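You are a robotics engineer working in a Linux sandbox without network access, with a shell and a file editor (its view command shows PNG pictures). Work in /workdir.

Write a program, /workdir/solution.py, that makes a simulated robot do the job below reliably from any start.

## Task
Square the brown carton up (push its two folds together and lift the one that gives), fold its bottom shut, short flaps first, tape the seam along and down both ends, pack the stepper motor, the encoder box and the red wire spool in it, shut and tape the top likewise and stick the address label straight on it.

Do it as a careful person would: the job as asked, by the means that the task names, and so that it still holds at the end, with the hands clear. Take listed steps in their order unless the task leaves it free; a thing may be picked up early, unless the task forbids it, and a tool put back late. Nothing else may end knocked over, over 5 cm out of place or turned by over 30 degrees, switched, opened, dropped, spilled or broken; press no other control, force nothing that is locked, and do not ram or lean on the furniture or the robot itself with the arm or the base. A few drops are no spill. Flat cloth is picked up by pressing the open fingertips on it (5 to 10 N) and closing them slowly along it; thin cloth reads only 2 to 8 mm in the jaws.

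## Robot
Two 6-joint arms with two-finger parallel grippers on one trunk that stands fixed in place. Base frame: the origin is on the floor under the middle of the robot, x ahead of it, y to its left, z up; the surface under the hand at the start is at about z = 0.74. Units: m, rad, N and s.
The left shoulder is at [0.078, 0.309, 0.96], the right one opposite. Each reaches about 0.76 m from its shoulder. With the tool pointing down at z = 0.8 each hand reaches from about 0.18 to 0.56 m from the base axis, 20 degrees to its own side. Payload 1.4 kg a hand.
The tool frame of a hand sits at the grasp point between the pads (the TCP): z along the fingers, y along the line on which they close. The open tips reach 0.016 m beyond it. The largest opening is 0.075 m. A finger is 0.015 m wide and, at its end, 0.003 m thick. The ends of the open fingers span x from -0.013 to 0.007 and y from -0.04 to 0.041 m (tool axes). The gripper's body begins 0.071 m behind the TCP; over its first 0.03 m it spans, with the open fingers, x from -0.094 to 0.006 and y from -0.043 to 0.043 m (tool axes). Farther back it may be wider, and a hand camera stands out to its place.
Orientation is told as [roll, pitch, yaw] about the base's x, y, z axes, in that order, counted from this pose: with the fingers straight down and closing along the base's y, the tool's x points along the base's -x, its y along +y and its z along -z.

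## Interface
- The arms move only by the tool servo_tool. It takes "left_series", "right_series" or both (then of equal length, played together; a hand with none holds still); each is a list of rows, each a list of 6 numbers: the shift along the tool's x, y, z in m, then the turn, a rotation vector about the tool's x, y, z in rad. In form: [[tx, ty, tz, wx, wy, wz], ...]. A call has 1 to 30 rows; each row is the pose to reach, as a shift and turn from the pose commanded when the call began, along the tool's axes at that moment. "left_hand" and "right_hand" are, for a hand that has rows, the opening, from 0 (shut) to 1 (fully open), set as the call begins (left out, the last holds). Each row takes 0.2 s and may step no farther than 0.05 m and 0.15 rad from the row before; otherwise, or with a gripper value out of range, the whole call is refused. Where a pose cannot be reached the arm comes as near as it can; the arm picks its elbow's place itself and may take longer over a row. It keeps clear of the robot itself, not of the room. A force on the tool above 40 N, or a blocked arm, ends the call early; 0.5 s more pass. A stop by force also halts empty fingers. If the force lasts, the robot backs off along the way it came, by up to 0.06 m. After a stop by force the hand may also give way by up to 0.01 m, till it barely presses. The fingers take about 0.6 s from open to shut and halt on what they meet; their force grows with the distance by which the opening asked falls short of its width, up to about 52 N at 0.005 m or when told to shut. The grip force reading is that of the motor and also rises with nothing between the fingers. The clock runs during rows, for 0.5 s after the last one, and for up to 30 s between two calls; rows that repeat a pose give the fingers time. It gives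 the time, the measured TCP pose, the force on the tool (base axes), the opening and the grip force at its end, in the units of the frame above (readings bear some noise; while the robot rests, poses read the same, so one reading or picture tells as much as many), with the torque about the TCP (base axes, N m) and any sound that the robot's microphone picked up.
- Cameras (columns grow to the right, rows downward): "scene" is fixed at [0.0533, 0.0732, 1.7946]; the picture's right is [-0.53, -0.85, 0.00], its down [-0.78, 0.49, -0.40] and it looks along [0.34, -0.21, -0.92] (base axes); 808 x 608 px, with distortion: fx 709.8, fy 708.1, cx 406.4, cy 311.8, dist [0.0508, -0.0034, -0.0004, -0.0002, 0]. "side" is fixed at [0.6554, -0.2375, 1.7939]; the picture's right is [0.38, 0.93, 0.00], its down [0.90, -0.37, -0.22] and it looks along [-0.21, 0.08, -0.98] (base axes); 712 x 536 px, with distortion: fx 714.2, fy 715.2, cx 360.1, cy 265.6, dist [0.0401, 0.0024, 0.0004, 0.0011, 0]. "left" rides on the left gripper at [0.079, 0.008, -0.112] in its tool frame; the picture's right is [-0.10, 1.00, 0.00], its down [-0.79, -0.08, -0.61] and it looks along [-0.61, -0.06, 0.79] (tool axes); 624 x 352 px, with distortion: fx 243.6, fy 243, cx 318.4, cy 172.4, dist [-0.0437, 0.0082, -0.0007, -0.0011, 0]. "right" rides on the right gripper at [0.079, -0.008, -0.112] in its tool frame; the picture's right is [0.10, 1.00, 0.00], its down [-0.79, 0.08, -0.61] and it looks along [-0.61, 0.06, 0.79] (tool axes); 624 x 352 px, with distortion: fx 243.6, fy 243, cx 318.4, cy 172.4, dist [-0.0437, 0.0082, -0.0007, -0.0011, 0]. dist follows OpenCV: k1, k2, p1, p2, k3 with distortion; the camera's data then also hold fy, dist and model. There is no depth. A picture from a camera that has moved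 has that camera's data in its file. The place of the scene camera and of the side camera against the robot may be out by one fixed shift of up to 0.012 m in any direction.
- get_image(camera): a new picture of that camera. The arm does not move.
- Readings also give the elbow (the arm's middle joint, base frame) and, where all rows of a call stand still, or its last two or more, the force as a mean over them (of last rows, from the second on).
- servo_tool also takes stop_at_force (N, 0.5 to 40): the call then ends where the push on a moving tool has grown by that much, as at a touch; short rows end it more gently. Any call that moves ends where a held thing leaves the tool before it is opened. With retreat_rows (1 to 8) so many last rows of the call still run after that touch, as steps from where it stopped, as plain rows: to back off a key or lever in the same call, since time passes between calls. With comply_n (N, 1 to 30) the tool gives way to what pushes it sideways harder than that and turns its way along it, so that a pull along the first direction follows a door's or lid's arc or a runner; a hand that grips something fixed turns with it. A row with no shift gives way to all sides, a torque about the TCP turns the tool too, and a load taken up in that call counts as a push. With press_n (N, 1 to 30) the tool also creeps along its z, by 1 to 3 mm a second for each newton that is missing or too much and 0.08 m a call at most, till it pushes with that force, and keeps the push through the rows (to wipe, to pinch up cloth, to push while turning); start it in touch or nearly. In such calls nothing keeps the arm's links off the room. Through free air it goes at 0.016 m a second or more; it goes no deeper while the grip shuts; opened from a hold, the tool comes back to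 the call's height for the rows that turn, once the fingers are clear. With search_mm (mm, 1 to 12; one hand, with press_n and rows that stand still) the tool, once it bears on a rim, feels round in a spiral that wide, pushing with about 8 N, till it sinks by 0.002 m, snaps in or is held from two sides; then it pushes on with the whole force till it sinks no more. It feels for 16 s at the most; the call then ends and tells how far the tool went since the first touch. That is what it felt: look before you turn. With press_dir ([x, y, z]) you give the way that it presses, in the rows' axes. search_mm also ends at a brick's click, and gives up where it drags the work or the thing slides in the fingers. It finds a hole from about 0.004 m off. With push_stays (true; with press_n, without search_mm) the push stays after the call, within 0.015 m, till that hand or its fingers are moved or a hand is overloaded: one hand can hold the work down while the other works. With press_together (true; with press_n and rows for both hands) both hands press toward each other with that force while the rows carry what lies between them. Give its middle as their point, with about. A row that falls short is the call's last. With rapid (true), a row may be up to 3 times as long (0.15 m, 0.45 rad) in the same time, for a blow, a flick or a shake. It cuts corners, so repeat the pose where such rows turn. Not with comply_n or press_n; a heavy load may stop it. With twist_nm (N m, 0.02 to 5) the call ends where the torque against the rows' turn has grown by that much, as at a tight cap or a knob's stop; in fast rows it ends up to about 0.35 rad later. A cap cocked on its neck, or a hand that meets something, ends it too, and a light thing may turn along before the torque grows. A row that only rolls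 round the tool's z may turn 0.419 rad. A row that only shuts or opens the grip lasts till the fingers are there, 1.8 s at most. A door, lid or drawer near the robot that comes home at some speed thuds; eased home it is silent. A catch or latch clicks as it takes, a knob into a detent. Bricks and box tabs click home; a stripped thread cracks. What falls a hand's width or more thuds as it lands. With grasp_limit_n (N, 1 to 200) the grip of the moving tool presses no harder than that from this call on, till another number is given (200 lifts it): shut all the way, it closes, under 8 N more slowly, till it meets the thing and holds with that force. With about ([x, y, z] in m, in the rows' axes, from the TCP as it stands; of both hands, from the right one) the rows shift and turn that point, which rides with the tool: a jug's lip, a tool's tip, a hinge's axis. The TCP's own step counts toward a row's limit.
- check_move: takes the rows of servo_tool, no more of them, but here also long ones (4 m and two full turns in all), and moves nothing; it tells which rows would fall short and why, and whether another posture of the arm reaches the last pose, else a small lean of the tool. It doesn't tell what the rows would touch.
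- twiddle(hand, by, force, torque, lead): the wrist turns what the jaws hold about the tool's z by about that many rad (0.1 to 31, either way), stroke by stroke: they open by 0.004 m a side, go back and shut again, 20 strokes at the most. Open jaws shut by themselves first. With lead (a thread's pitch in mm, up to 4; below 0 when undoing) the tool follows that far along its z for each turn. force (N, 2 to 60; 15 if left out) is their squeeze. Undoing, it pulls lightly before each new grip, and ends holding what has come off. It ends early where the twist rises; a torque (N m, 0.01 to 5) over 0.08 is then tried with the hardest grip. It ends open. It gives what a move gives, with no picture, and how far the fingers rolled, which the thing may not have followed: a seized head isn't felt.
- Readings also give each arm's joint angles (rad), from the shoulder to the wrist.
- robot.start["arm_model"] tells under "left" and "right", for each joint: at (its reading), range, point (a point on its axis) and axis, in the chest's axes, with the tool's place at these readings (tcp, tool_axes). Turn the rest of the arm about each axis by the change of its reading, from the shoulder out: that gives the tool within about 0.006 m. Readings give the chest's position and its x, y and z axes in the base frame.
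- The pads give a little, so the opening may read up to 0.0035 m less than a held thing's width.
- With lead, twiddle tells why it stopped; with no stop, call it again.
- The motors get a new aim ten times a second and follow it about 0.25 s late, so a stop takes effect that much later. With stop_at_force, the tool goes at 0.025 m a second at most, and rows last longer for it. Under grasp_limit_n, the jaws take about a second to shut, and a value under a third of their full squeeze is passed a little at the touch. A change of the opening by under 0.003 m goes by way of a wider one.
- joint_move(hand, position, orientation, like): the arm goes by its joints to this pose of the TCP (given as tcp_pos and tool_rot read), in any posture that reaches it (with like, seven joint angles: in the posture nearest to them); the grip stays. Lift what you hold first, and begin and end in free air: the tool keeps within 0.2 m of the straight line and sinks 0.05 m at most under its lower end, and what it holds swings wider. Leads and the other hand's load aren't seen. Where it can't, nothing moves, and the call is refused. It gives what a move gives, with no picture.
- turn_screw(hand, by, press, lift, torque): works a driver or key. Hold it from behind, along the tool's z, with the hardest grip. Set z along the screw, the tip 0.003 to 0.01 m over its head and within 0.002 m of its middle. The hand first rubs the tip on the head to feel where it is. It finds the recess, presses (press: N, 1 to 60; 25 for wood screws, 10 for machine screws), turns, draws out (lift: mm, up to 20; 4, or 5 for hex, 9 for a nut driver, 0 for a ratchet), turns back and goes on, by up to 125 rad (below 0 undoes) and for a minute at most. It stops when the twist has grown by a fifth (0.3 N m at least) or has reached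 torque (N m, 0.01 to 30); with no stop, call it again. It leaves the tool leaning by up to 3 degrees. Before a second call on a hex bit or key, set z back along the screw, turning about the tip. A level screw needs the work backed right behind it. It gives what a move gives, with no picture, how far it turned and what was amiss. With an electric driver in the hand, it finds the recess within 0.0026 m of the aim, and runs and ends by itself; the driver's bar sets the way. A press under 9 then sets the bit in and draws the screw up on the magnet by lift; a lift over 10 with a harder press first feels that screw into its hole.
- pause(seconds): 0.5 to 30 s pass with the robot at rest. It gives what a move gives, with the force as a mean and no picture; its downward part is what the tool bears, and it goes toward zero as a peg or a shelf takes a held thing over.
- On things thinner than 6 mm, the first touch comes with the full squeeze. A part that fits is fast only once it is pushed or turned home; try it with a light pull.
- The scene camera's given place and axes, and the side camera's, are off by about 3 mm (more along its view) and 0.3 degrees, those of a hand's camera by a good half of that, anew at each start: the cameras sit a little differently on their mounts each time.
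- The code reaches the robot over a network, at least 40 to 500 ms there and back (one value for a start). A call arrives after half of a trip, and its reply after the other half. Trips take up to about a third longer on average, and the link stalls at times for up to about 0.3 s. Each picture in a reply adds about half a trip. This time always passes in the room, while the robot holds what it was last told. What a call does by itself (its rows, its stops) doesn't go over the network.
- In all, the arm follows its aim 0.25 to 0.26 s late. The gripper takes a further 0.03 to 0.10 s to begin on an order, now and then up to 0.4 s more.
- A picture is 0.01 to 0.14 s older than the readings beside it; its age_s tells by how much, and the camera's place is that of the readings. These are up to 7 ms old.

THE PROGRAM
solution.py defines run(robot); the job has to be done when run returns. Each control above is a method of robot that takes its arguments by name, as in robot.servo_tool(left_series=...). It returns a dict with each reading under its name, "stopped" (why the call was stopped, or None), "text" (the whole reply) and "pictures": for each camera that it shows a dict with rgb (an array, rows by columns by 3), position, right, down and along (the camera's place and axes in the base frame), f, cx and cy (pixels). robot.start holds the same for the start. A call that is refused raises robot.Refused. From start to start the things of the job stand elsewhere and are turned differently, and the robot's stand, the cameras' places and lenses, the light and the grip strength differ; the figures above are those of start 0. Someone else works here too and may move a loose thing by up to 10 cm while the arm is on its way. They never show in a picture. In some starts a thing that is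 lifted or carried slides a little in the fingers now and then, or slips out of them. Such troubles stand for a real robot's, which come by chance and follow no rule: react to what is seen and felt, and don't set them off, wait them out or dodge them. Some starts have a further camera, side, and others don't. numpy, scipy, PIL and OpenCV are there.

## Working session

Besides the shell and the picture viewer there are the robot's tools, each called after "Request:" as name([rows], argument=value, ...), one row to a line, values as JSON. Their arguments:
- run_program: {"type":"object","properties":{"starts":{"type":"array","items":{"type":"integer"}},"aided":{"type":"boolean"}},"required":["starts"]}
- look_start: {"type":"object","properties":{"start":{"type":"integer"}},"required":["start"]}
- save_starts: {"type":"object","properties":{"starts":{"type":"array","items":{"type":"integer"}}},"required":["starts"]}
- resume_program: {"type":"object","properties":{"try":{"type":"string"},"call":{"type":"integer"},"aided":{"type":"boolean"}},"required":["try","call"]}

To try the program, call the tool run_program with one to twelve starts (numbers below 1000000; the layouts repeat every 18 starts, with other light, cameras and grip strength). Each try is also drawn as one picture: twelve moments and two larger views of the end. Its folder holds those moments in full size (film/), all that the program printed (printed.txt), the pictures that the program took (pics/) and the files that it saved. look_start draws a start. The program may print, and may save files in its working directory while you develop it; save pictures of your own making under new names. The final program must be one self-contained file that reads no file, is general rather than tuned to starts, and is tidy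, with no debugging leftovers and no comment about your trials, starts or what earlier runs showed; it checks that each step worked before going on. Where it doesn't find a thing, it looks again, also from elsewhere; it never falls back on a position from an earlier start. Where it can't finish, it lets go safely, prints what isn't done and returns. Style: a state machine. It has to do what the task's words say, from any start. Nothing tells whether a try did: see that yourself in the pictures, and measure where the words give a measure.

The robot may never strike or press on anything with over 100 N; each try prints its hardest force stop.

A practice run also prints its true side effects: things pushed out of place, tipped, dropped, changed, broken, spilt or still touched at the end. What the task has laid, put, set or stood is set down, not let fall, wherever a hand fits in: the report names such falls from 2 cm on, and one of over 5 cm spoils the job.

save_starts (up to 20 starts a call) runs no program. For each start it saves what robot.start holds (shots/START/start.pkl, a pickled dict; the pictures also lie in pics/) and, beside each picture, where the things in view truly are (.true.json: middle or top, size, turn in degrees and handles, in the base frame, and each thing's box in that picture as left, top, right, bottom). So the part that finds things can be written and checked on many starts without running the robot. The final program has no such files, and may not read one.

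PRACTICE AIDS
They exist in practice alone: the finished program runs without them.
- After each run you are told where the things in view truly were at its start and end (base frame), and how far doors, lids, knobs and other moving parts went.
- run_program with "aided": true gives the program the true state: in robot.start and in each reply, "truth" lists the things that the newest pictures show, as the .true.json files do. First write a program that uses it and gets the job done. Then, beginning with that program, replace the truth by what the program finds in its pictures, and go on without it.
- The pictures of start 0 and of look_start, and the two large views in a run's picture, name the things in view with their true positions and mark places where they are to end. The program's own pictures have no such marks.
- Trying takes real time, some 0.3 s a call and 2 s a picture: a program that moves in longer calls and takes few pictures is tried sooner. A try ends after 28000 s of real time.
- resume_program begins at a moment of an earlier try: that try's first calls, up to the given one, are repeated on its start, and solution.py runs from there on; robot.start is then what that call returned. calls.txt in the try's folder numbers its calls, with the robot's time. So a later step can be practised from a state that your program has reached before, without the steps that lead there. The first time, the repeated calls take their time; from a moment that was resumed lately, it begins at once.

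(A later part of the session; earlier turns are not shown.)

```bash
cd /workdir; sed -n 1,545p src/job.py
```

```text
UNKNOWN = [box(frame([.65, -.2, .7]), .5, 1, .125), box(frame([.85, -.25, .9]), .3, .35, .11)]
# Postures (degrees) from which the hands' cameras cover the table.
SURVEY = {'right': [(29, 1, 91, 75, 34, -105), (6, 25, 100, 41, 54, -96), (-1, -18, 114, 74, 5, -25), (-51, 7, 125, 40, -63, 93)],
          'left': [(4, 13, 115, 47, 54, -97), (-21, 5, 86, 79, 11, 10), (-53, -3, 100, 62, -24, 95), (-48, 38, 60, 75, -44, 78)]}


class Bench:
    """What is known of the table, and the ways of moving over it and looking at it."""

    def __init__(self, robot):
        self.bot = Bot(robot)
        self.eyes = Eyes(self.bot)
        self.places, self.carton, self.examined, self.views = {}, None, None, []
        self.front = self.left = None

    def limb(self, side, opening=None):
        held = self.bot.holding.get(side)
        return Limb(self.bot.arm[side], self.bot.opening(side) if opening is None else opening, load_of(*held) if held else NO_LOAD)

    def boxes(self, but=()):
        but = [*but, *(held.name for held in self.bot.holding.values())]
        boxes = [b for name, place in self.places.items() if name not in but for b in boxes_of(name, place)]
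        return boxes + (self.carton.boxes() if self.carton and CARTON not in but else [])

    def obstacles(self, side=None, but=()):
        """All that is in the way of one arm, or of both."""
        boxes = TRUNK + [TABLE_TOP] + (self.boxes(but) if self.places else UNKNOWN)
        return boxes + ([self.limb(OTHER[side]).body(self.bot.angles(OTHER[side]))] if side else [])

    def travel(self, side, goal, opening=None, but=(), speed=0.22):
        """Through free air to a pose."""
        bot = self.bot
        q, room = bot.arm[side].solve(goal)
        if room < -0.1:
            raise Trouble('a pose is out of reach')
        bot.retune(side)
        limb = self.limb(side, max(bot.opening(side), opening or 0))
        way = limb.route(bot.angles(side), bot.arm[side].within(q), self.obstacles(side, but))
        bot.swing({side: way}, speed, grips=None if opening is None else {side: opening})

    def park(self, *sides):
        for side in sides:
            spot = tip_at(V(.27, .5 * OUT[side], .98), tilted(rad(25) * OUT[side], rad(25)))
            if gap(self.bot.pose(side), spot)[0] > 0.04:
                self.travel(side, spot)

    def look(self, side, target, distances, slope=30, bearing=None):
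        """A picture of the target by this hand's camera, at about that slope to the vertical and towards that bearing."""
        bot = self.bot
        poses = np.concatenate([self.eyes.vantage(side, target, ANY_WAY, d) for d in distances])
        ray = target - (poses @ self.eyes.mount[side])[:, :3, 3]
        amiss = (np.arccos(-ray[:, 2] / np.linalg.norm(ray, axis=1)) - rad(slope)) ** 2
        if bearing is not None:
            amiss += 0.25 * wrap(np.arctan2(ray[:, 1], ray[:, 0]) - bearing) ** 2
        keep = np.argsort(amiss)[:len(amiss) // 3]
        q, mark = self.limb(side).rate(poses[keep], self.obstacles(side), False)
        far = 0.1 * ((q - bot.angles(side)) ** 2).sum(1)
        self.travel(side, poses[keep[np.argmin(6 * (1 - mark) ** 2 + 4 * amiss[keep] + far)]])
        return self.shoot(side)

    def shoot(self, camera):
        return self.eyes.shoot(camera)

    def overview(self, turn):
        """Pictures of the whole table, with the arms turned by so many degrees from their usual postures."""
        self.park('left')
        views = []
        for side in ('right', 'left'):
            for posture in SURVEY[side]:
                self.travel(side, self.bot.arm[side].pose(np.radians(posture + V(turn, 0, 0, 0, 0, 0))), 0.0)
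                views.append(self.shoot(side))
            if side == 'right':
                self.park(side)
                views += [self.shoot(camera) for camera in self.eyes.fixed]
        return views

    def free_cells(self, margin, but=()):
        """The cells of the map that lie on the table and this far from all things."""
        points = np.dstack([MAP, np.full(MAP.shape[:2], TABLE + 0.02)])
        inside = (MAP[..., 0] > self.front + margin) & (MAP[..., 1] < self.left - margin) & (MAP[..., 1] > self.places[GUN][1] - 0.12)
        inside &= (MAP - self.places[LEAFLET][:2]) @ level(self.places[LEAFLET][2])[:2] < 0.1
        return inside & (distances(points, [(T, half + 0.03 * EZ) for T, half in self.boxes(but)]) > margin)

    def locate(self, name, views):
        """Finds a thing in these views, at its place or near it; tells how far it was from there."""
        known = self.places[name]
        views = without(views, solids(self.carton.boxes()) if self.carton else [])
        fit = self.eyes.fit(views, [model_of(name, known)], (20, 14, 10, 6, 4, 3))
        if fit.share < SURE:
            period = math.pi if name == FLAT else 2 * math.pi
            yaws = [yaw for yaw in KINDS[name].yaws if name == GUN or abs(wrap(rad(yaw) - known[2], period)) < 0.7]
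            place = search(views, KINDS[name].patches, yaws, self.free_cells(0.0, [name]) & cells_near(known, 0.15))[0]
            place[2] = known[2] + wrap(place[2] - known[2], period)
            fit = max(fit, refine(self.eyes, name, views, place, (20, 14, 10, 6, 4, 3)), key=lambda f: f.share)
        return self.accept(name, fit)

    def accept(self, name, fit):
        """Takes a thing's place from a fit, if that is good enough; tells how far it is from the old one."""
        self.trace(name, fit)
        if fit.share < LIKELY:
            return None
        self.eyes.learn(fit)
        known, self.places[name] = self.places[name], fit.numbers
        return norm(fit.numbers[:2] - known[:2])

    def sight(self, name, sides, distances):
        """Looks at a thing from near by; where it isn't found, from farther off and from elsewhere."""
        for slope, more in ((30, 0), (15, .1), (45, .06)):
            target = on_table(*self.places[name], .02)[:3, 3]
            moved = self.locate(name, [self.look(side, target, np.add(distances, more), slope) for side in sides])
            if moved is not None:
                return moved
        raise Trouble('the %s is not to be seen' % name)

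    def sight_item(self, name):
        """Looks at an item and its neighbours from more and more sides, and ever farther round its place; tells if it was found."""
        target, views = on_table(*self.places[name], .02)[:3, 3], []
        for turn, distance in ((-50, .27), (50, .27), (0, .36), (120, .33), (-120, .33)):
            view = self.look('left', target, (distance, distance + .04), 30, heading(target - self.bot.arm['left'].base) + rad(turn))
            views += without([view], solids(self.boxes(ITEMS)))
            if len(views) > 1:
                areas = {item: self.free_cells(0.0, ITEMS) & cells_near(self.places[item], 0.075 * len(views)) for item in ITEMS if item in self.places}
                fits = find_items(self.eyes, views, areas)
                self.note('items', {n[:3]: round(f.share, 2) for n, f in fits.items()})
                self.places.update({item: fit.numbers for item, fit in fits.items() if fit.share > SURE})
                if name in fits:
                    return self.accept(name, fits[name]) is not None
        return False

    def examine(self, guesses=None, sides=SIDES, folds=0.1):
        """Looks at the carton and keeps the one of these guesses that fits best, put right."""
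        if not guesses and self.carton is self.examined:
            return
        guesses = guesses or [self.carton]
        spread = [.02, .02, .12, .2 if guesses[0].slack() else .05] + [folds] * 4

        def best(guesses):
            return max(((self.eyes.fit(views, [g.model(spread)], (30, 20, 14, 10, 6, 4)), g) for g in guesses), key=lambda pair: pair[0].share)
        for slope, bearing, more, enough in ((45, 60, 0, 0.7), (30, 90, .04, 0.66), (55, 30, .04, 0.58)):
            target = self.carton.pose()[:3, 3]
            views = [self.look(side, target, (.36 + more, .4 + more), slope, -OUT[side] * rad(bearing)) for side in sides]
            for shifts in ([(0, 0, 0)], [(x, y, 0) for x in (-.06, 0, .06) for y in (-.06, 0, .06)] + [(0, 0, .35), (0, 0, -.35)]):
                fit, guess = best([guess.changed(place=guess.numbers[:3] + shift) for guess in guesses for shift in shifts])
                if fit.share < 0.85:
                    rivals = [g.changed(place=fit.numbers[:3]) for g in guesses if g.stance == guess.stance and len(guesses) > 1]
                    fit, guess = best([guess._replace(numbers=fit.numbers)] + rivals)
                self.trace(CARTON, fit)
                if fit.share >= enough:
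                    self.eyes.learn(fit)
                    self.carton = self.examined = guess._replace(numbers=fit.numbers)
                    self.views = views
                    return
        raise Trouble('the carton is not to be made out')

    def flaps_may_be(self, *folds):
        """Guesses of the carton with its flaps at these folds (degrees); none, if it has just been examined."""
        return [self.carton.changed(folds=np.radians(fold)) for fold in folds if self.carton is not self.examined]

    def top_colours(self, T, xs, ys):
        """On a grid over the carton's top T, and for each of its last views: what that shows, and the warmth and shade there."""
        points = apply(T, np.dstack(np.meshgrid(xs, ys, [0], indexing='ij')))
        for again in (False, True):
            if again:
                self.views.append(self.look('left', T[:3, 3], (.27, .31), 15))
            hidden, warm, shade = (np.array([sample(getattr(view, name), view.project(points)[0]) for view in self.views])
                                   for name in ('hidden', 'warm', 'shade'))
            if (hidden == 0).any(0).mean() > 0.95:
                break
        return hidden == 0, warm, shade

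    def stance_seen(self):
        """The outline of the half sealed carton is alike in all stances; but on top there is the tape, the dark inside, or a plain wall."""
        top = on_table(*self.carton.turned(STANDING).numbers[:3], WALL + FLAP)
        seen, warm, shade = self.top_colours(top, np.linspace(-0.085, 0.085, 15), np.linspace(-0.06, 0.06, 11))
        light, middle, dark = np.percentile(shade[seen], (10, 50, 85))
        self.note('top', seen.any(0).mean(), (warm[seen] > TAPE_WARMTH).mean(), light, middle, dark)
        if (seen & (warm > TAPE_WARMTH)).any(0)[:, 4:7].mean() > 0.6 and middle < 0.6:
            return UPENDED
        return STANDING if dark - light > 0.45 or middle > 0.7 else LYING

    def seam_taped(self):
        """Whether tape is to be seen on both sides of the seam, all along it; what glints in one view may show in another."""
        lid = self.carton.lid()
        for bearing in (None, 0, -120):
            if bearing is not None:
                self.views.append(self.look('left', lid[:3, 3], (.27, .31), 30, rad(bearing)))
            seen, warm, _ = self.top_colours(lid, np.linspace(-0.098, 0.098, 20), (-0.008, 0.008))
            self.note('seam', seen.any(0).sum(), np.sort(100 * (seen * warm).max(0), None).astype(int)[::4].tolist())
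            if (seen.any(0) & ~(seen & (warm > TAPE_WARMTH)).any(0)).sum() < 3:
                return True
        return False

    def fallen_in(self):
        """Where in the carton something lies that was not set down there, if anywhere."""
        floor = self.carton.floor()
        views = [self.look('left', floor[:3, 3], (.38, .42), 10, rad(bearing)) for bearing in (-90, 0)]
        views = without(views, solids([box(floor @ P @ T, *half + 0.006) for item, P in self.packed.items() for T, half in KINDS[item].parts]))
        inside = distances(np.dstack([MAP, np.full(MAP.shape[:2], TABLE)]), [box(floor, LONG, SHORT, 1)]) < -0.018
        place, score = search(views, [(like_thing, .03, 0, 0, .02, .02, 0)], [0], inside)
        self.note('inside', score, apply(inv(floor), V(*place[:2], TABLE)))
        return frame(apply(inv(floor), V(*place[:2], floor[2, 3]))) if score > 0.5 else None

    def trace(self, name, fit):
        pass


TAPE_WARMTH = 0.74
Held = namedtuple('Held', 'name grasp')
Goals = namedtuple('Goals', 'poses marks boxes height middle', defaults=(0.06, None))
# How the flaps spring back (degrees) after each step of the folding.
FLARED, SHORT_IN, NEAR_IN, AJAR = (-40, 0, -40, 0), (70, 0, 70, 0), (83, 0, 87, 42), (87, 52, 87, 52)
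Grasp = namedtuple('Grasp', 'pose grasp goal mark')
WIDTH = {MOTOR: 0.042, ENCODER: 0.048, SPOOL: 0.05, GUN: 0.022}
# Turned by so many degrees, a thing is the same to the hand.
ALIKE = {MOTOR: 90, ENCODER: 180, SPOOL: 10, GUN: 360}
# In the tape gun's frame: its roller, its centre of gravity, and the pose of the hand that works it.
ROLLER, GUN_CENTRE, GUN_WEIGHT = V(.141, -.0495, .029), V(.01, 0, .029), 4.2
GUN_GRASP = frame([-.06, -.017, .023], axes_zy(Ry(rad(-20)) @ -EZ, -EY))
# How far the roller's axis is from the inner face of the board that it rolls on.
RIDE = 0.012 + BOARD
# Poses of the hand on the label's free end, in the feeder's frame; the plainest come first.
LABEL_GRASPS = frame([.046, 0, .075], orientations((180, 168, 192, 156, 204, 144, 216), (75, 70, 65), (90, -90)))


@lru_cache(None)
def grasps(name):
    """Poses of the hand on a thing, in the thing's frame; for each the ways to come at it, square or somewhat askew; and their costs."""
    askew = [(0, 0)] if name in (SPOOL, GUN) else [(twist, lean) for twist in (0, -10, 10, -20, 20) for lean in (0, -12, 12)]
    ways = [(yaw + twist, lean, 0.005 * abs(twist) + 0.012 * abs(lean)) for twist, lean in askew for yaw in range(0, 360, ALIKE[name])]
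    p = GUN_GRASP[:3, 3] - 0.012 * EX if name == GUN else V(0, 0, 2 * KINDS[name].parts[0][1][2] - 0.01)
    found = [(frame(p, tilted(0, rad(tilt))), [frame(p, Rz(rad(yaw)) @ Rx(rad(lean)) @ tilted(0, rad(tilt))) for yaw, lean, _ in ways],
              [cost + 0.004 * max(tilt - 32, 0) + 0.001 * max(-tilt, 0) for _, _, cost in ways])
             for tilt in (-36, -32, -28, -24, -16, -8, -4, 0, 4, 8, 12, 16, 20, 24, 28, 32, 36, 40, 44, 48, 52)]
    return [np.array(column) for column in zip(*found)]


def place_of(T):
    return V(*T[:2, 3], heading(T[:3, 0]))


def load_of(name, grasp):
    """A thing in the hand, as balls."""
    parts = KINDS[name].parts[name == LABEL:]
    return np.array([(*apply(inv(grasp) @ T, [x, 0, 0]), max(half[1:]) + 0.004) for T, half in parts for x in {half[1] - half[0], half[0] - half[1]}])


def gun_at(S, roller, lean):
    """The gun's pose with its roller at this point of the frame S, and its handle leaning so many degrees over the x axis."""
    R = Ry(rad(180 - lean)) @ Rx(-math.pi / 2)
    return S @ frame(roller - R @ ROLLER, R)


def label_spot(carton, side):
    """The label's place on the carton, on this side of the seam."""
    return carton.lid() @ frame([0.025, 0.04 * side, 0])


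def label_way(carton, side, grasp):
    """The poses in which a hand with this grasp, or a stack of such, lays the label and then leaves it."""
< truncated lines 262-313 >
...rk(*SIDES)
                return
            except Trouble as why:
                print('drawing back: %s' % why)

    def give_up(self, state):
        """Lets go of what the hands may still hold, low over a free spot of the table, and tells what is left undone."""
        self.recover()
        for side, (name, grasp) in list(self.bot.holding.items()):
            far = np.linalg.norm(MAP - self.bot.arm[side].base[:2] - [0.35, 0], axis=-1)
            spot = MAP.reshape(-1, 2)[(far + ~self.free_cells(0.07)).argmin()]
            with suppress(Trouble):
                self.travel(side, (on_table(*spot, math.pi, -0.035) if name == LABEL else on_table(*spot, 0, 0.005)) @ grasp)
                self.let_go(side, OPEN)
        print('Not done: the step "%s", and all that follows it.' % state.replace('_', ' '))

    def survey(self):
        self.places, self.front, self.left = take_stock(self.eyes, self.overview((0, 8, -8, 4, -4)[(self.visits['survey'] - 1) % 5]))
        self.gun_home = self.places[GUN]
        return 'make_room'

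    def flat_spot(self):
        """Where the flat carton is opened: across the robot, next to the tape gun, and short of the feeder and the leaflet."""
        y = self.places[GUN][1] + 0.32
        beside = 1.4 * max(self.places[LABEL][1] - y - 0.32, 0)
        farthest = min(0.42, 0.66 + 0.85 * y, self.places[LEAFLET][0] - 0.17, self.places[LABEL][0] - 0.19 + beside)
        return V(max(self.front + 0.125, farthest), y, math.pi / 2)

    def work_spot(self, yaw=90):
        return V(np.clip(0.43, self.front + 0.085, self.front + 0.21), -0.155, rad(yaw))

    def wanted_room(self):
        """How far each cell of the map lies outside the room that the work on the carton takes."""
        spot = self.work_spot()
        boxes = [box(on_table(*spot), 0.14, 0.13, 1)]
        if FLAT in self.places:
            start, goal = self.places[FLAT], self.flat_spot()
            goal[2] = start[2] + wrap(goal[2] - start[2])
            boxes += [box(on_table(*place), 0.195, TUBE + 0.005, 1) for place in np.linspace(start, goal, 7)]
            boxes.append(box(on_table(*goal) @ frame([0.25, 0, 0]), 0.06, 0.08, 1))
        return distances(np.dstack([MAP, np.full(MAP.shape[:2], TABLE)]), boxes)

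    def spare_room(self, name):
        return self.wanted_room().flat[np.linalg.norm(MAP - self.places[name][:2], axis=-1).argmin()]

    def make_room(self):
        name = min(ITEMS, key=self.spare_room)
        if self.spare_room(name) > 0.04:
            return 'align'
        if not self.sight_item(name):
            raise Trouble('the %s is not to be seen' % name)
        self.clear_away(name)
        return 'make_room'

    def clear_away(self, name):
        """Sets an item aside; where its neighbours leave the fingers no room, one of them instead."""
        loose = sorted((item for item in ITEMS if item in self.places), key=lambda item: norm((self.places[item] - self.places[name])[:2]))
        close = [item for item in loose if norm((self.places[item] - self.places[name])[:2]) < 0.1]
        if not any(self.set_aside(item, 0.35) for item in close):
            self.give_room(name)
            self.set_aside(name, -1)

    def give_room(self, name):
        """Slides the carton away from an item that has come to lie close beside it."""
        def apart(carton, but):
            points = np.concatenate(solids(carton.boxes()))
            return distances(points * [1, 1, 0] + (TABLE + 0.02) * EZ, but).min()
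        item, others = boxes_of(name, self.places[name]), self.boxes([CARTON, name])
        if self.carton and apart(self.carton, item) < 0.04:
            steps = [V(x, y, 0) for x in (0, -0.04, -0.075, 0.04) for y in (0, -0.04, 0.04, -0.08, 0.08)]
            moved = [self.carton.changed(place=self.carton.numbers[:3] + step) for step in steps]
            moved = [carton for carton in moved if carton.numbers[0] > self.front + 0.07 and apart(carton, others) > 0.01]
            moved.sort(key=lambda carton: -min(apart(carton, item), 0.07))
            self.note('room', apart(self.carton, item), *[carton.numbers[:2] for carton in moved[:3]])
            if any(self.carry(STANDING, carton.numbers[:3]) for carton in moved[:5]):
                self.examine()
                self.sight_item(name)

    def set_aside(self, name, least):
        """Puts an item on a free spot out of the carton's way, where the right hand can take it."""
        reach = {side: np.linalg.norm(MAP - self.bot.arm[side].base[:2], axis=-1) for side in SIDES}
        room = self.wanted_room()
        cost = reach['right'] + 6 * np.maximum(0.06 - room, 0) + 3 * (room < 0.046) + 5 * (reach['left'] > 0.57) + 5 * (MAP[..., 0] < 0.23)
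        cost += sum(weight * ~self.free_cells(margin, [name]) for margin, weight in ((0.03, 5), (0.042, 0.3), (0.055, 0.12), (0.07, 0.04)))
        places = []
        for _ in range(8):
            spot = MAP.reshape(-1, 2)[cost.argmin()]
            if not places or cost.min() < 3:
                places += [V(*spot, rad(yaw)) for yaw in range(0, ALIKE[name], 15)]
            cost += cells_near(spot, 0.035)
        ready = Carton(STANDING, True, np.r_[self.work_spot(), 0, np.radians(FLARED)])
        endings, boxes = self.endings('right', name, self.slots(name, ready)), self.obstacles(None, [name, FLAT, CARTON]) + ready.boxes()
        marks = V(*[self.choose_grasp('right', name, place, endings, boxes, 360 // ALIKE[name]).mark for place in places])
        self.note('stage ()', marks.max(), endings[1].max())
        goals = np.array([on_table(*place) for place in places])
        return self.shift(name, Goals(goals, np.minimum(marks + 0.7 - marks.max(), 0.7) * 2 - 0.7, self.obstacles(None, [name])), least)

    def slots(self, name, carton):
        """Where in the carton an item may go: the first two at the ends, the last between them."""
        floor, half = carton.floor(), KINDS[name].parts[0][1]
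        inside = carton.boxes() + [box(floor @ P @ T, *size) for item, P in self.packed.items() for T, size in KINDS[item].parts]
        yaws, room = ((0,), 0.02) if name == SPOOL else (range(-20, 21, 10), 0.007)
        girth = drum(frame([0, 0, 0.025]), half[0], 0) if name == SPOOL else solid(frame([0, 0, 0.025]), *half[:2], 0)
        end, middle, options = LONG - half[0] - room - 0.002, (0, 0.008, 0.016, 0.024), []
        for xs in {MOTOR: ([end], [-end], middle), ENCODER: ([-end], [end], middle), SPOOL: (middle, [end], [-end])}[name]:
            goals = np.array([floor @ frame([x, y, 0], Rz(rad(yaw))) for x in xs for y in (0, -0.012, 0.012) for yaw in yaws])
            options.append((goals, V(*[distances(apply(goal, girth), inside).min() / room for goal in goals])))
        goals, marks = max(options, key=lambda option: min(option[1].max(), 0.5))
        return Goals(goals, marks, self.obstacles(None, [name, CARTON, FLAT]) + inside, WALL + FLAP + 0.025, floor[:3, 3])

    def endings(self, side, name, goals):
        """For each grasp of the thing, the best of the goals and its mark."""
        places = np.concatenate([goals.poses @ frame(R=Rz(rad(yaw))) for yaw in range(0, 360, ALIKE[name])])
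        limb, poses = self.limb(side, WIDTH[name] + 0.014), places[:, None] @ grasps(name)[0]
        own = np.resize(goals.marks, len(places))[:, None]
        marks = np.minimum(own, 0.9) * np.ones(poses.shape[:2])
        for z in np.linspace(0, goals.height, 1 + round(goals.height / 0.05)):
            ok = marks > -0.5
            marks[ok] = np.minimum(marks[ok], limb.rate(self.raised(side, poses[ok], z, goals.middle), goals.boxes, False)[1])
        marks += 0.01 * own
        return places[marks.argmax(0)], marks.max(0)

    def choose_grasp(self, side, name, place, endings, boxes, ways=None):
        """The grasp with which the hand has most room, both in taking the thing from this place and in putting it down."""
        held, approach, cost = grasps(name)
        poses, cost = on_table(*place) @ approach[:, :ways], cost[:, :ways]
        limb = self.limb(side, OPEN)
        q, first = limb.rate(poses, boxes, False)
        for z in (0.035, 0.07):
            first = np.minimum(first, limb.rate(self.raised(side, poses, z), boxes, False)[1])
        mark = np.minimum(first.reshape(cost.shape), endings[1][:, None]) - cost + 0.05 * np.minimum(first, 0.7).reshape(cost.shape)
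        far = ((q - self.bot.angles(side)) ** 2).sum(1).reshape(cost.shape)
        best = np.unravel_index((mark - 0.008 * far).argmax(), mark.shape)
        return Grasp(poses[best], held[best[0]], endings[0][best[0]], mark[best])

    def shift(self, name, goals, least=-1.0):
        """Brings a thing to one of the goals with the hand that is better placed for that; tells if one had room enough."""
        endings, boxes = {side: self.endings(side, name, goals) for side in SIDES}, self.obstacles(None, [name])
        plans = {side: self.choose_grasp(side, name, self.places[name], endings[side], boxes) for side in SIDES}
        side = max(SIDES, key=lambda s: plans[s].mark + 0.02 * OUT[s])
        if plans[side].mark < least * endings['right'][1].max() - 0.06:
            return False
        self.park(OTHER[side])
        self.find_from_above(side, name, plans[side].pose)
        plan = self.choose_grasp(side, name, self.places[name], endings[side], boxes)
        self.note('take', side, name, describe(plan.pose), describe(plan.goal @ plan.grasp), plan.mark)
        if plan.mark < min(plans[side].mark, 0.5) - 0.2:
            raise Trouble('the %s is no longer where the hand can take it' % name)
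        self.take(side, name, plan.pose, plan.grasp)
        self.put(side, plan.goal, goals.height, goals.middle)
        if OUT[side] * self.bot.pose(side)[1, 3] < -0.03 and goals.height < WALL:
            self.park(side)
        return True

    def raised(self, side, T, height, middle=None):
        """The pose this much higher, and nearer to a middle; high up the wrist can only hold the hand leaning away from the shoulder."""
        p = T[..., :3, 3]
        out, inward = p - self.bot.arm[side].base, 0 if middle is None else (middle - p) * [2, 2, 0]
        Z = Rz(np.arctan2(out[..., 1], out[..., 0]))
        return frame(p + height * (EZ + inward), Z @ Ry(-2.6 * max(height - 0.025, 0)) @ Z.swapaxes(-1, -2) @ T[..., :3, :3])

    def find_from_above(self, side, name, T):
        """Looks at a thing with the hand turned as for the grasp T, so that the arm's flaws are alike in both."""
        distance = 0.27 if name == GUN else 0.19
        above = shifted(self.eyes.vantage(side, V(*self.places[name][:2], T[2, 3]), T[:3, :3], distance), 0, 0, 0.01)
        if self.limb(side, OPEN).rate(above, self.obstacles(side), False)[1][0] > 0.4:
            self.travel(side, above, OPEN)
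            views = without([self.shoot(side)], solids([b for other, place in self.places.items() if other != name for b in boxes_of(other, place)]))
            fit = self.eyes.fit(views, [model_of(name, self.places[name], 0.006)], (14, 10, 6, 4, 3))
            if self.accept(name, fit) is None and not self.visits['doubt']:
                self.visits['doubt'] = 1
                raise Trouble('the %s is no longer where it was seen' % name)
        self.visits['doubt'] = 0

    def take(self, side, name, T, grasp):
        """Comes down on a thing to the pose T, grips it and lifts it; the grasp is the hand's pose in the thing's frame."""
        bot = self.bot
        way = [self.raised(side, T, z) for z in (0.06, 0.025, 0)]
        self.travel(side, way[0], OPEN)
        lack = (way[0] - bot.pose(side))[:3, 3]
        bot.move({side: [shifted(pose, lack) for pose in way[:2]]}, 0.1)
        bot.settle({side: way[1]})
        bot.move({side: shifted(bot.aim(side), 0, 0, -0.025)}, 0.08)
        self.grip_squarely(side, name, wrap(place_of(T @ inv(grasp))[2] - self.places[name][2], rad(ALIKE[name])))
        self.note('gripped', bot.opening(side), (bot.pose(side) - T)[:3, 3])
        if not 0.7 < bot.opening(side) / WIDTH[name] < 1.45 or gap(bot.pose(side), T)[0] > 0.016:
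            self.let_go(side, OPEN)
            raise Trouble('the %s was not gripped' % name)
        bot.holding[side] = Held(name, shifted(grasp, 0, 0, bot.pose(side)[2, 3] - T[2, 3]))
        self.places[name] = place_of(bot.pose(side) @ inv(grasp))
        bot.move({side: [self.raised(side, bot.aim(side), z) for z in (0.025, 0.07)]}, 0.08)

    def grip_squarely(self, side, name, twist):
        """Shuts the jaws; if they catch a thing by its edges, from which it could snap out, they try again somewhat turned."""
        bot, T = self.bot, self.bot.aim(side)
        poses = frame(T[:3, 3], Rz(np.radians([0, -12, 12, -24, 24]) * math.copysign(1, twist)) @ T[:3, :3])
        marks = self.limb(side, OPEN).rate(poses, self.obstacles(None, [name]))[1]
        for k in [0, *1 + np.flatnonzero(marks[1:] > 0)]:
            if k:
                self.note('askew', bot.opening(side), deg(twist), int(k))
                bot.grip({side: WIDTH[name] + 0.02}, 3)
            bot.move({side: poses[k]}, grips={side: WIDTH[name] + 0.016}, rest=1)
            bot.grip({side: 0}, 6, grasp_limit_n=200 if name == GUN else 35)
            if bot.opening(side) < WIDTH[name] + 0.0035:
                return

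    def put(self, side, goal, height=0.06, middle=None):
        """Sets what the hand holds down at this pose; where it lands on something, a little farther off or nearer."""
        bot, (name, grasp) = self.bot, self.bot.holding[side]
        for spot in (goal @ frame([x, 0, 0]) for x in (0, 0.013, -0.013)):
            T = spot @ grasp
            way = [self.raised(side, T, z, middle) for z in np.linspace(height, 0.025, 5)]
            self.travel(side, way[0], speed=0.16)
            lack = (way[0] - bot.pose(side))[:3, 3]
            bot.move({side: [shifted(pose, lack) for pose in way]}, 0.12)
            if bot.pose(side)[2, 3] < way[-1][2, 3] + 0.02:
                bot.settle({side: way[-1]})
                bot.move({side: shifted(bot.aim(side), (T - way[-1])[:3, 3] - (0.013 if name == GUN else 0.005) * EZ)}, 0.06, rest=1)
            self.note('put', bot.opening(side), (bot.pose(side) - T)[:3, 3])
            gripped = bot.opening(side) > WIDTH[name] / 2
            if gripped and bot.pose(side)[2, 3] < T[2, 3] + 0.016:
                self.places[name] = place_of(spot)
                return self.let_go(side, bot.opening(side) + (0.04 if name == GUN else 0.014), height, middle)
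            bot.move({side: way[::-1]}, 0.12)
            if not gripped:
                break
        raise Trouble('the %s could not be set down' % name)

    def let_go(self, side, opening, height=0.06, middle=None):
        self.bot.holding.pop(side, None)
        self.bot.grip({side: opening}, 3, grasp_limit_n=200)
        self.bot.move({side: [self.raised(side, self.bot.pose(side), z, middle) for z in np.linspace(0, height, 5)[1:]]}, 0.15)
```

```bash
cd /workdir; cat src/bot.py src/plan.py
```

```text
FLAWS = 13


class Trouble(Exception):
    """A step did not come off."""


class Bot:
    """Absolute, true poses on top of the relative servo_tool rows: readings and aims are corrected for the arms' flaws."""

    def __init__(self, robot):
        self.robot, self.now = robot, robot.start
        self.arm = {s: Arm(robot.start, s) for s in SIDES}
        self.flaws = {s: np.zeros(FLAWS) for s in SIDES}
        self.sent = {s: self.reading(s) for s in SIDES}
        self.heard, self.holding, self.adrift = '', {}, set()

    def reading(self, side):
        R = Rotation.from_euler('xyz', self.now[side + '_tool_rot']).as_matrix() @ R_DOWN
        return frame(self.now[side + '_tcp_pos'], R)

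    def read_angles(self, side):
        return self.arm[side].angles(self.now[side + '_joint angles'])

    def offset(self, side, q):
        return self.arm[side].slips(q) @ self.flaws[side]

    def angles(self, side):
        q = self.read_angles(side)
        return q + self.offset(side, q)

    def pose(self, side):
        return self.arm[side].pose(self.angles(side))

    def aim(self, side):
        q = self.arm[side].solve(self.sent[side])[0]
        return self.arm[side].pose(q + self.offset(side, q))

    def lag(self, side):
        return self.aim(side)[:3, 3] - self.pose(side)[:3, 3]

    def opening(self, side):
        return self.now[side + '_finger_gap']

    @staticmethod
    def fill(rows, legs, step, turn):
        """Adds to each hand's rows as many as the longest leg needs."""
        count = max(1, math.ceil(max(max(d / step, a / turn) for d, a in (gap(*leg) for leg in legs.values())) - 1e-6))
        for side, (A, B) in legs.items():
            rows[side] += [between(A, B, (i + 1) / count) for i in range(count)]

    def play(self, paths, jolts, grips=None, rest=0, **options):
        """Runs through the joint angles, one set a row; a hand whose path is shorter waits at its end.

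        A touch on something hard can jolt a hand enough to stop it; so many times the move then goes gently on."""
        count, goals = max(map(len, paths.values())) + rest, {}
        for side, path in paths.items():
            q = true = np.array(path)[np.minimum(np.arange(count), len(path) - 1)]
            for _ in range(3):
                q = true - self.offset(side, q)
            goals[side] = self.arm[side].pose(self.arm[side].within(q))
        done, before, stopped = 0, dict(self.sent), None
        while done < count:
            # A stop drops the aims of both hands, so a hand that was only holding still gets its aim back.
            goals.update({s: [before[s]] * count for s in SIDES if s not in goals and self.sent[s] is not before[s]})
            rows, passed = {s: [self.sent[s]] for s in goals}, []
            while len(passed) < 30 and done < count:
                self.fill(rows, {s: (rows[s][-1], goals[s][done]) for s in goals}, 0.008 if stopped and not passed else 0.048, 0.145)
                passed += [done] * (len(rows[side]) - len(passed) - 2) + [done + 1]
                done += 1
            stopped = self.send({s: poses[1:31] for s, poses in rows.items()}, grips or {}, options)
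            if not stopped:
                done = passed[:30][-1]
                continue
            where = re.search(r'row (\d+) \((\w+) hand\): (the held thing left|the force on the tool)', stopped)
            jolts -= 1
            if not where or (jolts < 0 if 'force' in where[3] else where[2] in self.holding or jolts < -4):
                raise Trouble('a move ended early: %s' % stopped)
            done = ([0, 0] + passed)[int(where[1])]

    def send(self, rows, grips, options):
        """One call with these poses; tells why it ended early, if it did."""
        args = dict(options)
        for side, poses in rows.items():
            steps = [inv(self.sent[side]) @ T for T in poses]
            args[side + '_series'] = [[float(x) for x in (*D[:3, 3], *rotvec(D[:3, :3]))] for D in steps]
            if side in grips:
                args[side + '_hand'] = float(np.clip(grips[side] / OPEN, 0, 1))
        try:
            self.now = self.robot.servo_tool(**args)
        except self.robot.Refused as why:
            raise Trouble('a move was refused: %s' % why)
        self.heard += ''.join(line for line in self.now['text'].split('\n') if line.startswith('heard'))
        stopped, short = self.now['stopped'], re.search(r'out of reach\D*(\d+)', self.now['text'])
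        if stopped:
            self.sent, self.adrift = {s: self.reading(s) for s in SIDES}, set(SIDES)
        else:
            self.sent.update({s: poses[int(short[1]) - 1 if short else -1] for s, poses in rows.items()})
            self.adrift |= set(rows if short else ())
        return stopped or short and 'out of reach'

    def listen(self):
        """What was heard since this was last asked."""
        heard, self.heard = self.heard, ''
        return heard

    def retune(self, side):
        """After a stop the aim is only roughly known; a move by the joints, in free air, sets it anew."""
        for T in (self.sent[side], self.reading(side)):
            if side in self.adrift:
                turn = Rotation.from_matrix(T[:3, :3] @ R_DOWN).as_euler('xyz')
                with suppress(self.robot.Refused):
                    self.now = self.robot.joint_move(hand=side, position=T[:3, 3].tolist(), orientation=turn.tolist(), like=self.now[side + '_joint angles'])
                    self.sent[side] = T
                    self.adrift.remove(side)

    def move(self, ways, speed=0.15, **options):
        """Straight lines through the way points; two hands pass theirs at the same time."""
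        ways = {s: [w] if np.ndim(w) == 2 else list(w) for s, w in ways.items()}
        rows = {s: [self.aim(s)] for s in ways}
        for k in range(max(len(w) for w in ways.values())):
            self.fill(rows, {s: (rows[s][-1], w[min(k, len(w) - 1)]) for s, w in ways.items()}, 0.2 * speed, min(0.13, 0.9 * speed))
        self.play({s: self.arm[s].solve(np.array(r[1:]))[0] for s, r in rows.items()}, 2, **options)

    def swing(self, ways, speed=0.22, **options):
        """Evenly in the joints through the given sets of angles."""
        paths = {}
        for side, stops in ways.items():
            arm = self.arm[side]
            stops = [arm.solve(self.aim(side))[0]] + list(stops)
            fine = np.concatenate([np.linspace(a, b, 2 + int(80 * np.abs(b - a).max()))[1:] for a, b in zip(stops, stops[1:])])
            last, paths[side] = self.aim(side), stops[:1]
            for q, following in zip(fine, arm.pose(fine[1:])):
                d, a = gap(last, following)
                if d > 0.2 * speed or a > 0.135 or abs(q - paths[side][-1])[:3].max() > 0.11:
                    last = arm.pose(q)
                    paths[side].append(q)
            paths[side] = paths[side][1:] + [fine[-1]]
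        self.play(paths, 0, **options)

    def grip(self, grips, rows=4, **options):
        self.move({s: self.aim(s) for s in grips}, grips=grips, rest=rows - 1, **options)

    def settle(self, goals, speed=0.1):
        """Takes up what the soft arms lack of these poses."""
        self.move({s: shifted(self.aim(s), T[:3, 3] - self.pose(s)[:3, 3]) for s, T in goals.items()}, speed)


# The hand as balls in the tool frame: x, y, z, radius, and the share of the opening by which the ball moves along y.
FINGER = [(-.004, .013, .003), (.004, .013, .003), (.003, -.002, .004), (-.016, -.002, .004), (0, -.022, .007),
          (-.03, -.02, .006), (-.004, -.045, .011), (-.03, -.045, .011), (-.06, -.045, .008), (-.085, -.052, .008)]
HAND = np.array([(x, s * r, z, r, s / 2) for x, z, r in FINGER for s in (-1, 1)]
                + [(x, y, -.071, .014, 0) for x in (-.083, -.045, -.005) for y in (-.032, 0, .032)]
                + [(-.044, 0, z, .032, 0) for z in (-.1, -.135, -.166)]
                + [(x, 0, -.071 - .55 * x, .008, 0) for x in (.013, .027, .041, .055)] + [(.085, 0, -.117, .022, 0)])
LINK_RADII = V(.036, .036, .04, .035, .035, .035, .04)
NO_LOAD = np.zeros((0, 4))


def box(T, *half):
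    return inv(T), V(*half)


# The trunk and its mast, with the room that the robot keeps round them by itself.
TRUNK = [box(frame([0, 0, .8]), .157, .44, .092), box(frame([-.02, 0, 1.3]), .07, .07, .6)]
TABLE_TOP = box(frame([.6, -.2, TABLE - .05]), .5, 1, .05)


def distances(points, boxes):
    """From each point to the nearest obstacle: a box, or a set of balls."""
    least = np.full(points.shape[:-1], 1.0)
    for where, size in boxes:
        if len(size) == 3:
            d = np.abs(apply(where, points)) - size
            least = np.minimum(least, np.linalg.norm(np.maximum(d, 0), axis=-1) + np.minimum(d.max(-1), 0))
        else:
            least = np.minimum(least, (cdist(points.reshape(-1, 3), where) - size).min(1).reshape(least.shape))
    return least


def orientations(yaws, tilts, rolls):
    return np.array([tilted(rad(y), rad(t), rad(r)) for y in yaws for t in tilts for r in rolls])


ANY_WAY = orientations(range(-180, 180, 15), range(10, 81, 10), range(-180, 180, 20))


class Limb:
    """An arm with its hand at some opening and what that carries, as balls."""

    def __init__(self, arm, opening=0.0, load=NO_LOAD):
        self.arm = arm
        self.local = np.r_[HAND[:, :3] + np.outer(HAND[:, 4] * opening, EY), load[:, :3]]
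        self.radii = np.r_[HAND[:, 3], load[:, 3], LINK_RADII]
        # The farther a ball lies from the fingertips, the more room it should keep.
        self.room = np.full(len(self.radii), 0.02)
        self.room[:len(HAND)] = np.clip(0.25 * np.hypot(HAND[:, 0], HAND[:, 2] - .016) - 0.002, 0.003, 0.02)
        self.tips = np.r_[HAND[:, 2] > -.01, np.ones(len(load)), 0 * LINK_RADII] > 0

    def balls(self, q):
        poses, (_, _, hinge, wrist) = self.arm.pose(q), self.arm.joints(q)
        hand = np.einsum('nij,mj->nmi', poses[:, :3, :3], self.local) + poses[:, None, :3, 3]
        out = np.stack([np.cos(q[:, 0]), np.sin(q[:, 0]), 0 * q[:, 0]], -1)
        motor, fore = (out * np.sin(a)[:, None] + EZ * np.cos(a)[:, None] for a in (q[:, 1:4].sum(1) - math.pi / 2, q[:, 1] + q[:, 2]))
        links = [wrist + .03 * motor, wrist + .06 * motor] + [hinge - d * fore for d in (0, .06, .12, .18, .24)]
        return np.concatenate([hand, np.stack(links, 1)], 1)

    def body(self, q):
        """The arm in this posture as an obstacle."""
        return self.balls(q[None])[0], self.radii

    def clearance(self, q, boxes):
        return distances(self.balls(q), boxes) - self.radii

    def rate(self, poses, boxes, touching=True):
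        """Joint angles and a mark for each pose: 1 is ample room in the joints and round the hand, 0 is none."""
        q, room = self.arm.solve(np.reshape(poses, (-1, 4, 4)))
        mark = np.minimum(room / 0.3, 1)
        ok = mark > -0.5
        if ok.any() and boxes:
            free = self.clearance(q[ok], boxes) / self.room
            mark[ok] = np.minimum(mark[ok], free[:, ~self.tips if touching else slice(None)].min(1))
        return q, mark

    def chain(self, stations, keep=250):
        """One pose from each station (poses, boxes), so that all are well marked and the joints move little."""
        cost, chains, before = V(0), [[]], None
        for poses, boxes in stations:
            q, mark = self.rate(poses, boxes)
            own = 3 * (1 - mark) ** 2
            top = np.argsort(own, kind='stable')[:max(keep, np.sum(mark > 0.6))]
            total = cost[:, None] + (np.zeros(len(top)) if before is None else ((before[:, None] - q[top]) ** 2).sum(-1))
            chains = [chains[j] + [poses[i]] for i, j in zip(top, total.argmin(0))]
            cost, before = total.min(0) + own[top], q[top]
        return chains[int(cost.argmin())]

    def route(self, start, goal, boxes):
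        """Sets of joint angles that lead from start to goal well clear of the obstacles."""
        ends = np.minimum(self.clearance(np.array([start, goal]), boxes), 0.03)

        def cost(a, b):
            a, b = np.broadcast_arrays(a, b)
            q = a[..., None, :] + np.linspace(0, 1, 12)[:, None] * (b - a)[..., None, :]
            q = q.reshape(-1, 6)
            away = [np.linalg.norm((q - end) * [.5, .5, .4, .2, .2, .1], axis=1)[:, None] for end in (start, goal)]
            need = np.minimum(np.minimum(ends[0] + 0.15 * away[0], ends[1] + 0.15 * away[1]), 0.03)
            lack = np.maximum(need - self.clearance(q, boxes), 0).max(1).reshape(a.shape[:-1] + (-1,)).max(-1)
            return np.linalg.norm((b - a) * [2, 2, 1.5, 1, 1, 1], axis=-1) + 1e4 * lack ** 2, lack

        def near(q):
            T = self.arm.pose(q)
            steps = [h * EZ - b * T[:3, 2] - r * level(q[0]) for h, b, r in (
                (.06, 0, 0), (.13, 0, 0), (.2, 0, .04), (0, .06, 0), (.06, .08, 0), (.06, 0, .08), (.13, 0, .1), (.25, .05, .1))]
            steps += [V(0, y, h) for y in (-.1, .1) for h in (.03, .14)]
            return np.r_[[q], self.arm.within(self.arm.solve(np.array([shifted(T, d) for d in steps]))[0])]
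        if cost(start, goal)[1] < 0.004:
            return [goal]
        first, last = near(start), near(goal)
        for attempt in range(3):
            legs = cost(start, first[:, None]), cost(first[:, None], last), cost(last[None], goal)
            total, lack = sum(c for c, _ in legs), np.maximum(np.maximum(legs[0][1], legs[1][1]), legs[2][1])
            i, j = np.unravel_index(total.argmin(), total.shape)
            if lack[i, j] < 0.012 + 0.006 * attempt:
                return [first[i], last[j], goal]
            shake = np.random.default_rng(attempt).normal(0, 0.35, (2, 16, 6))
            first, last = (np.r_[[q], self.arm.within(q + d)] for q, d in zip((first[i], last[j]), shake))
        raise Trouble('no free way for the arm')
```

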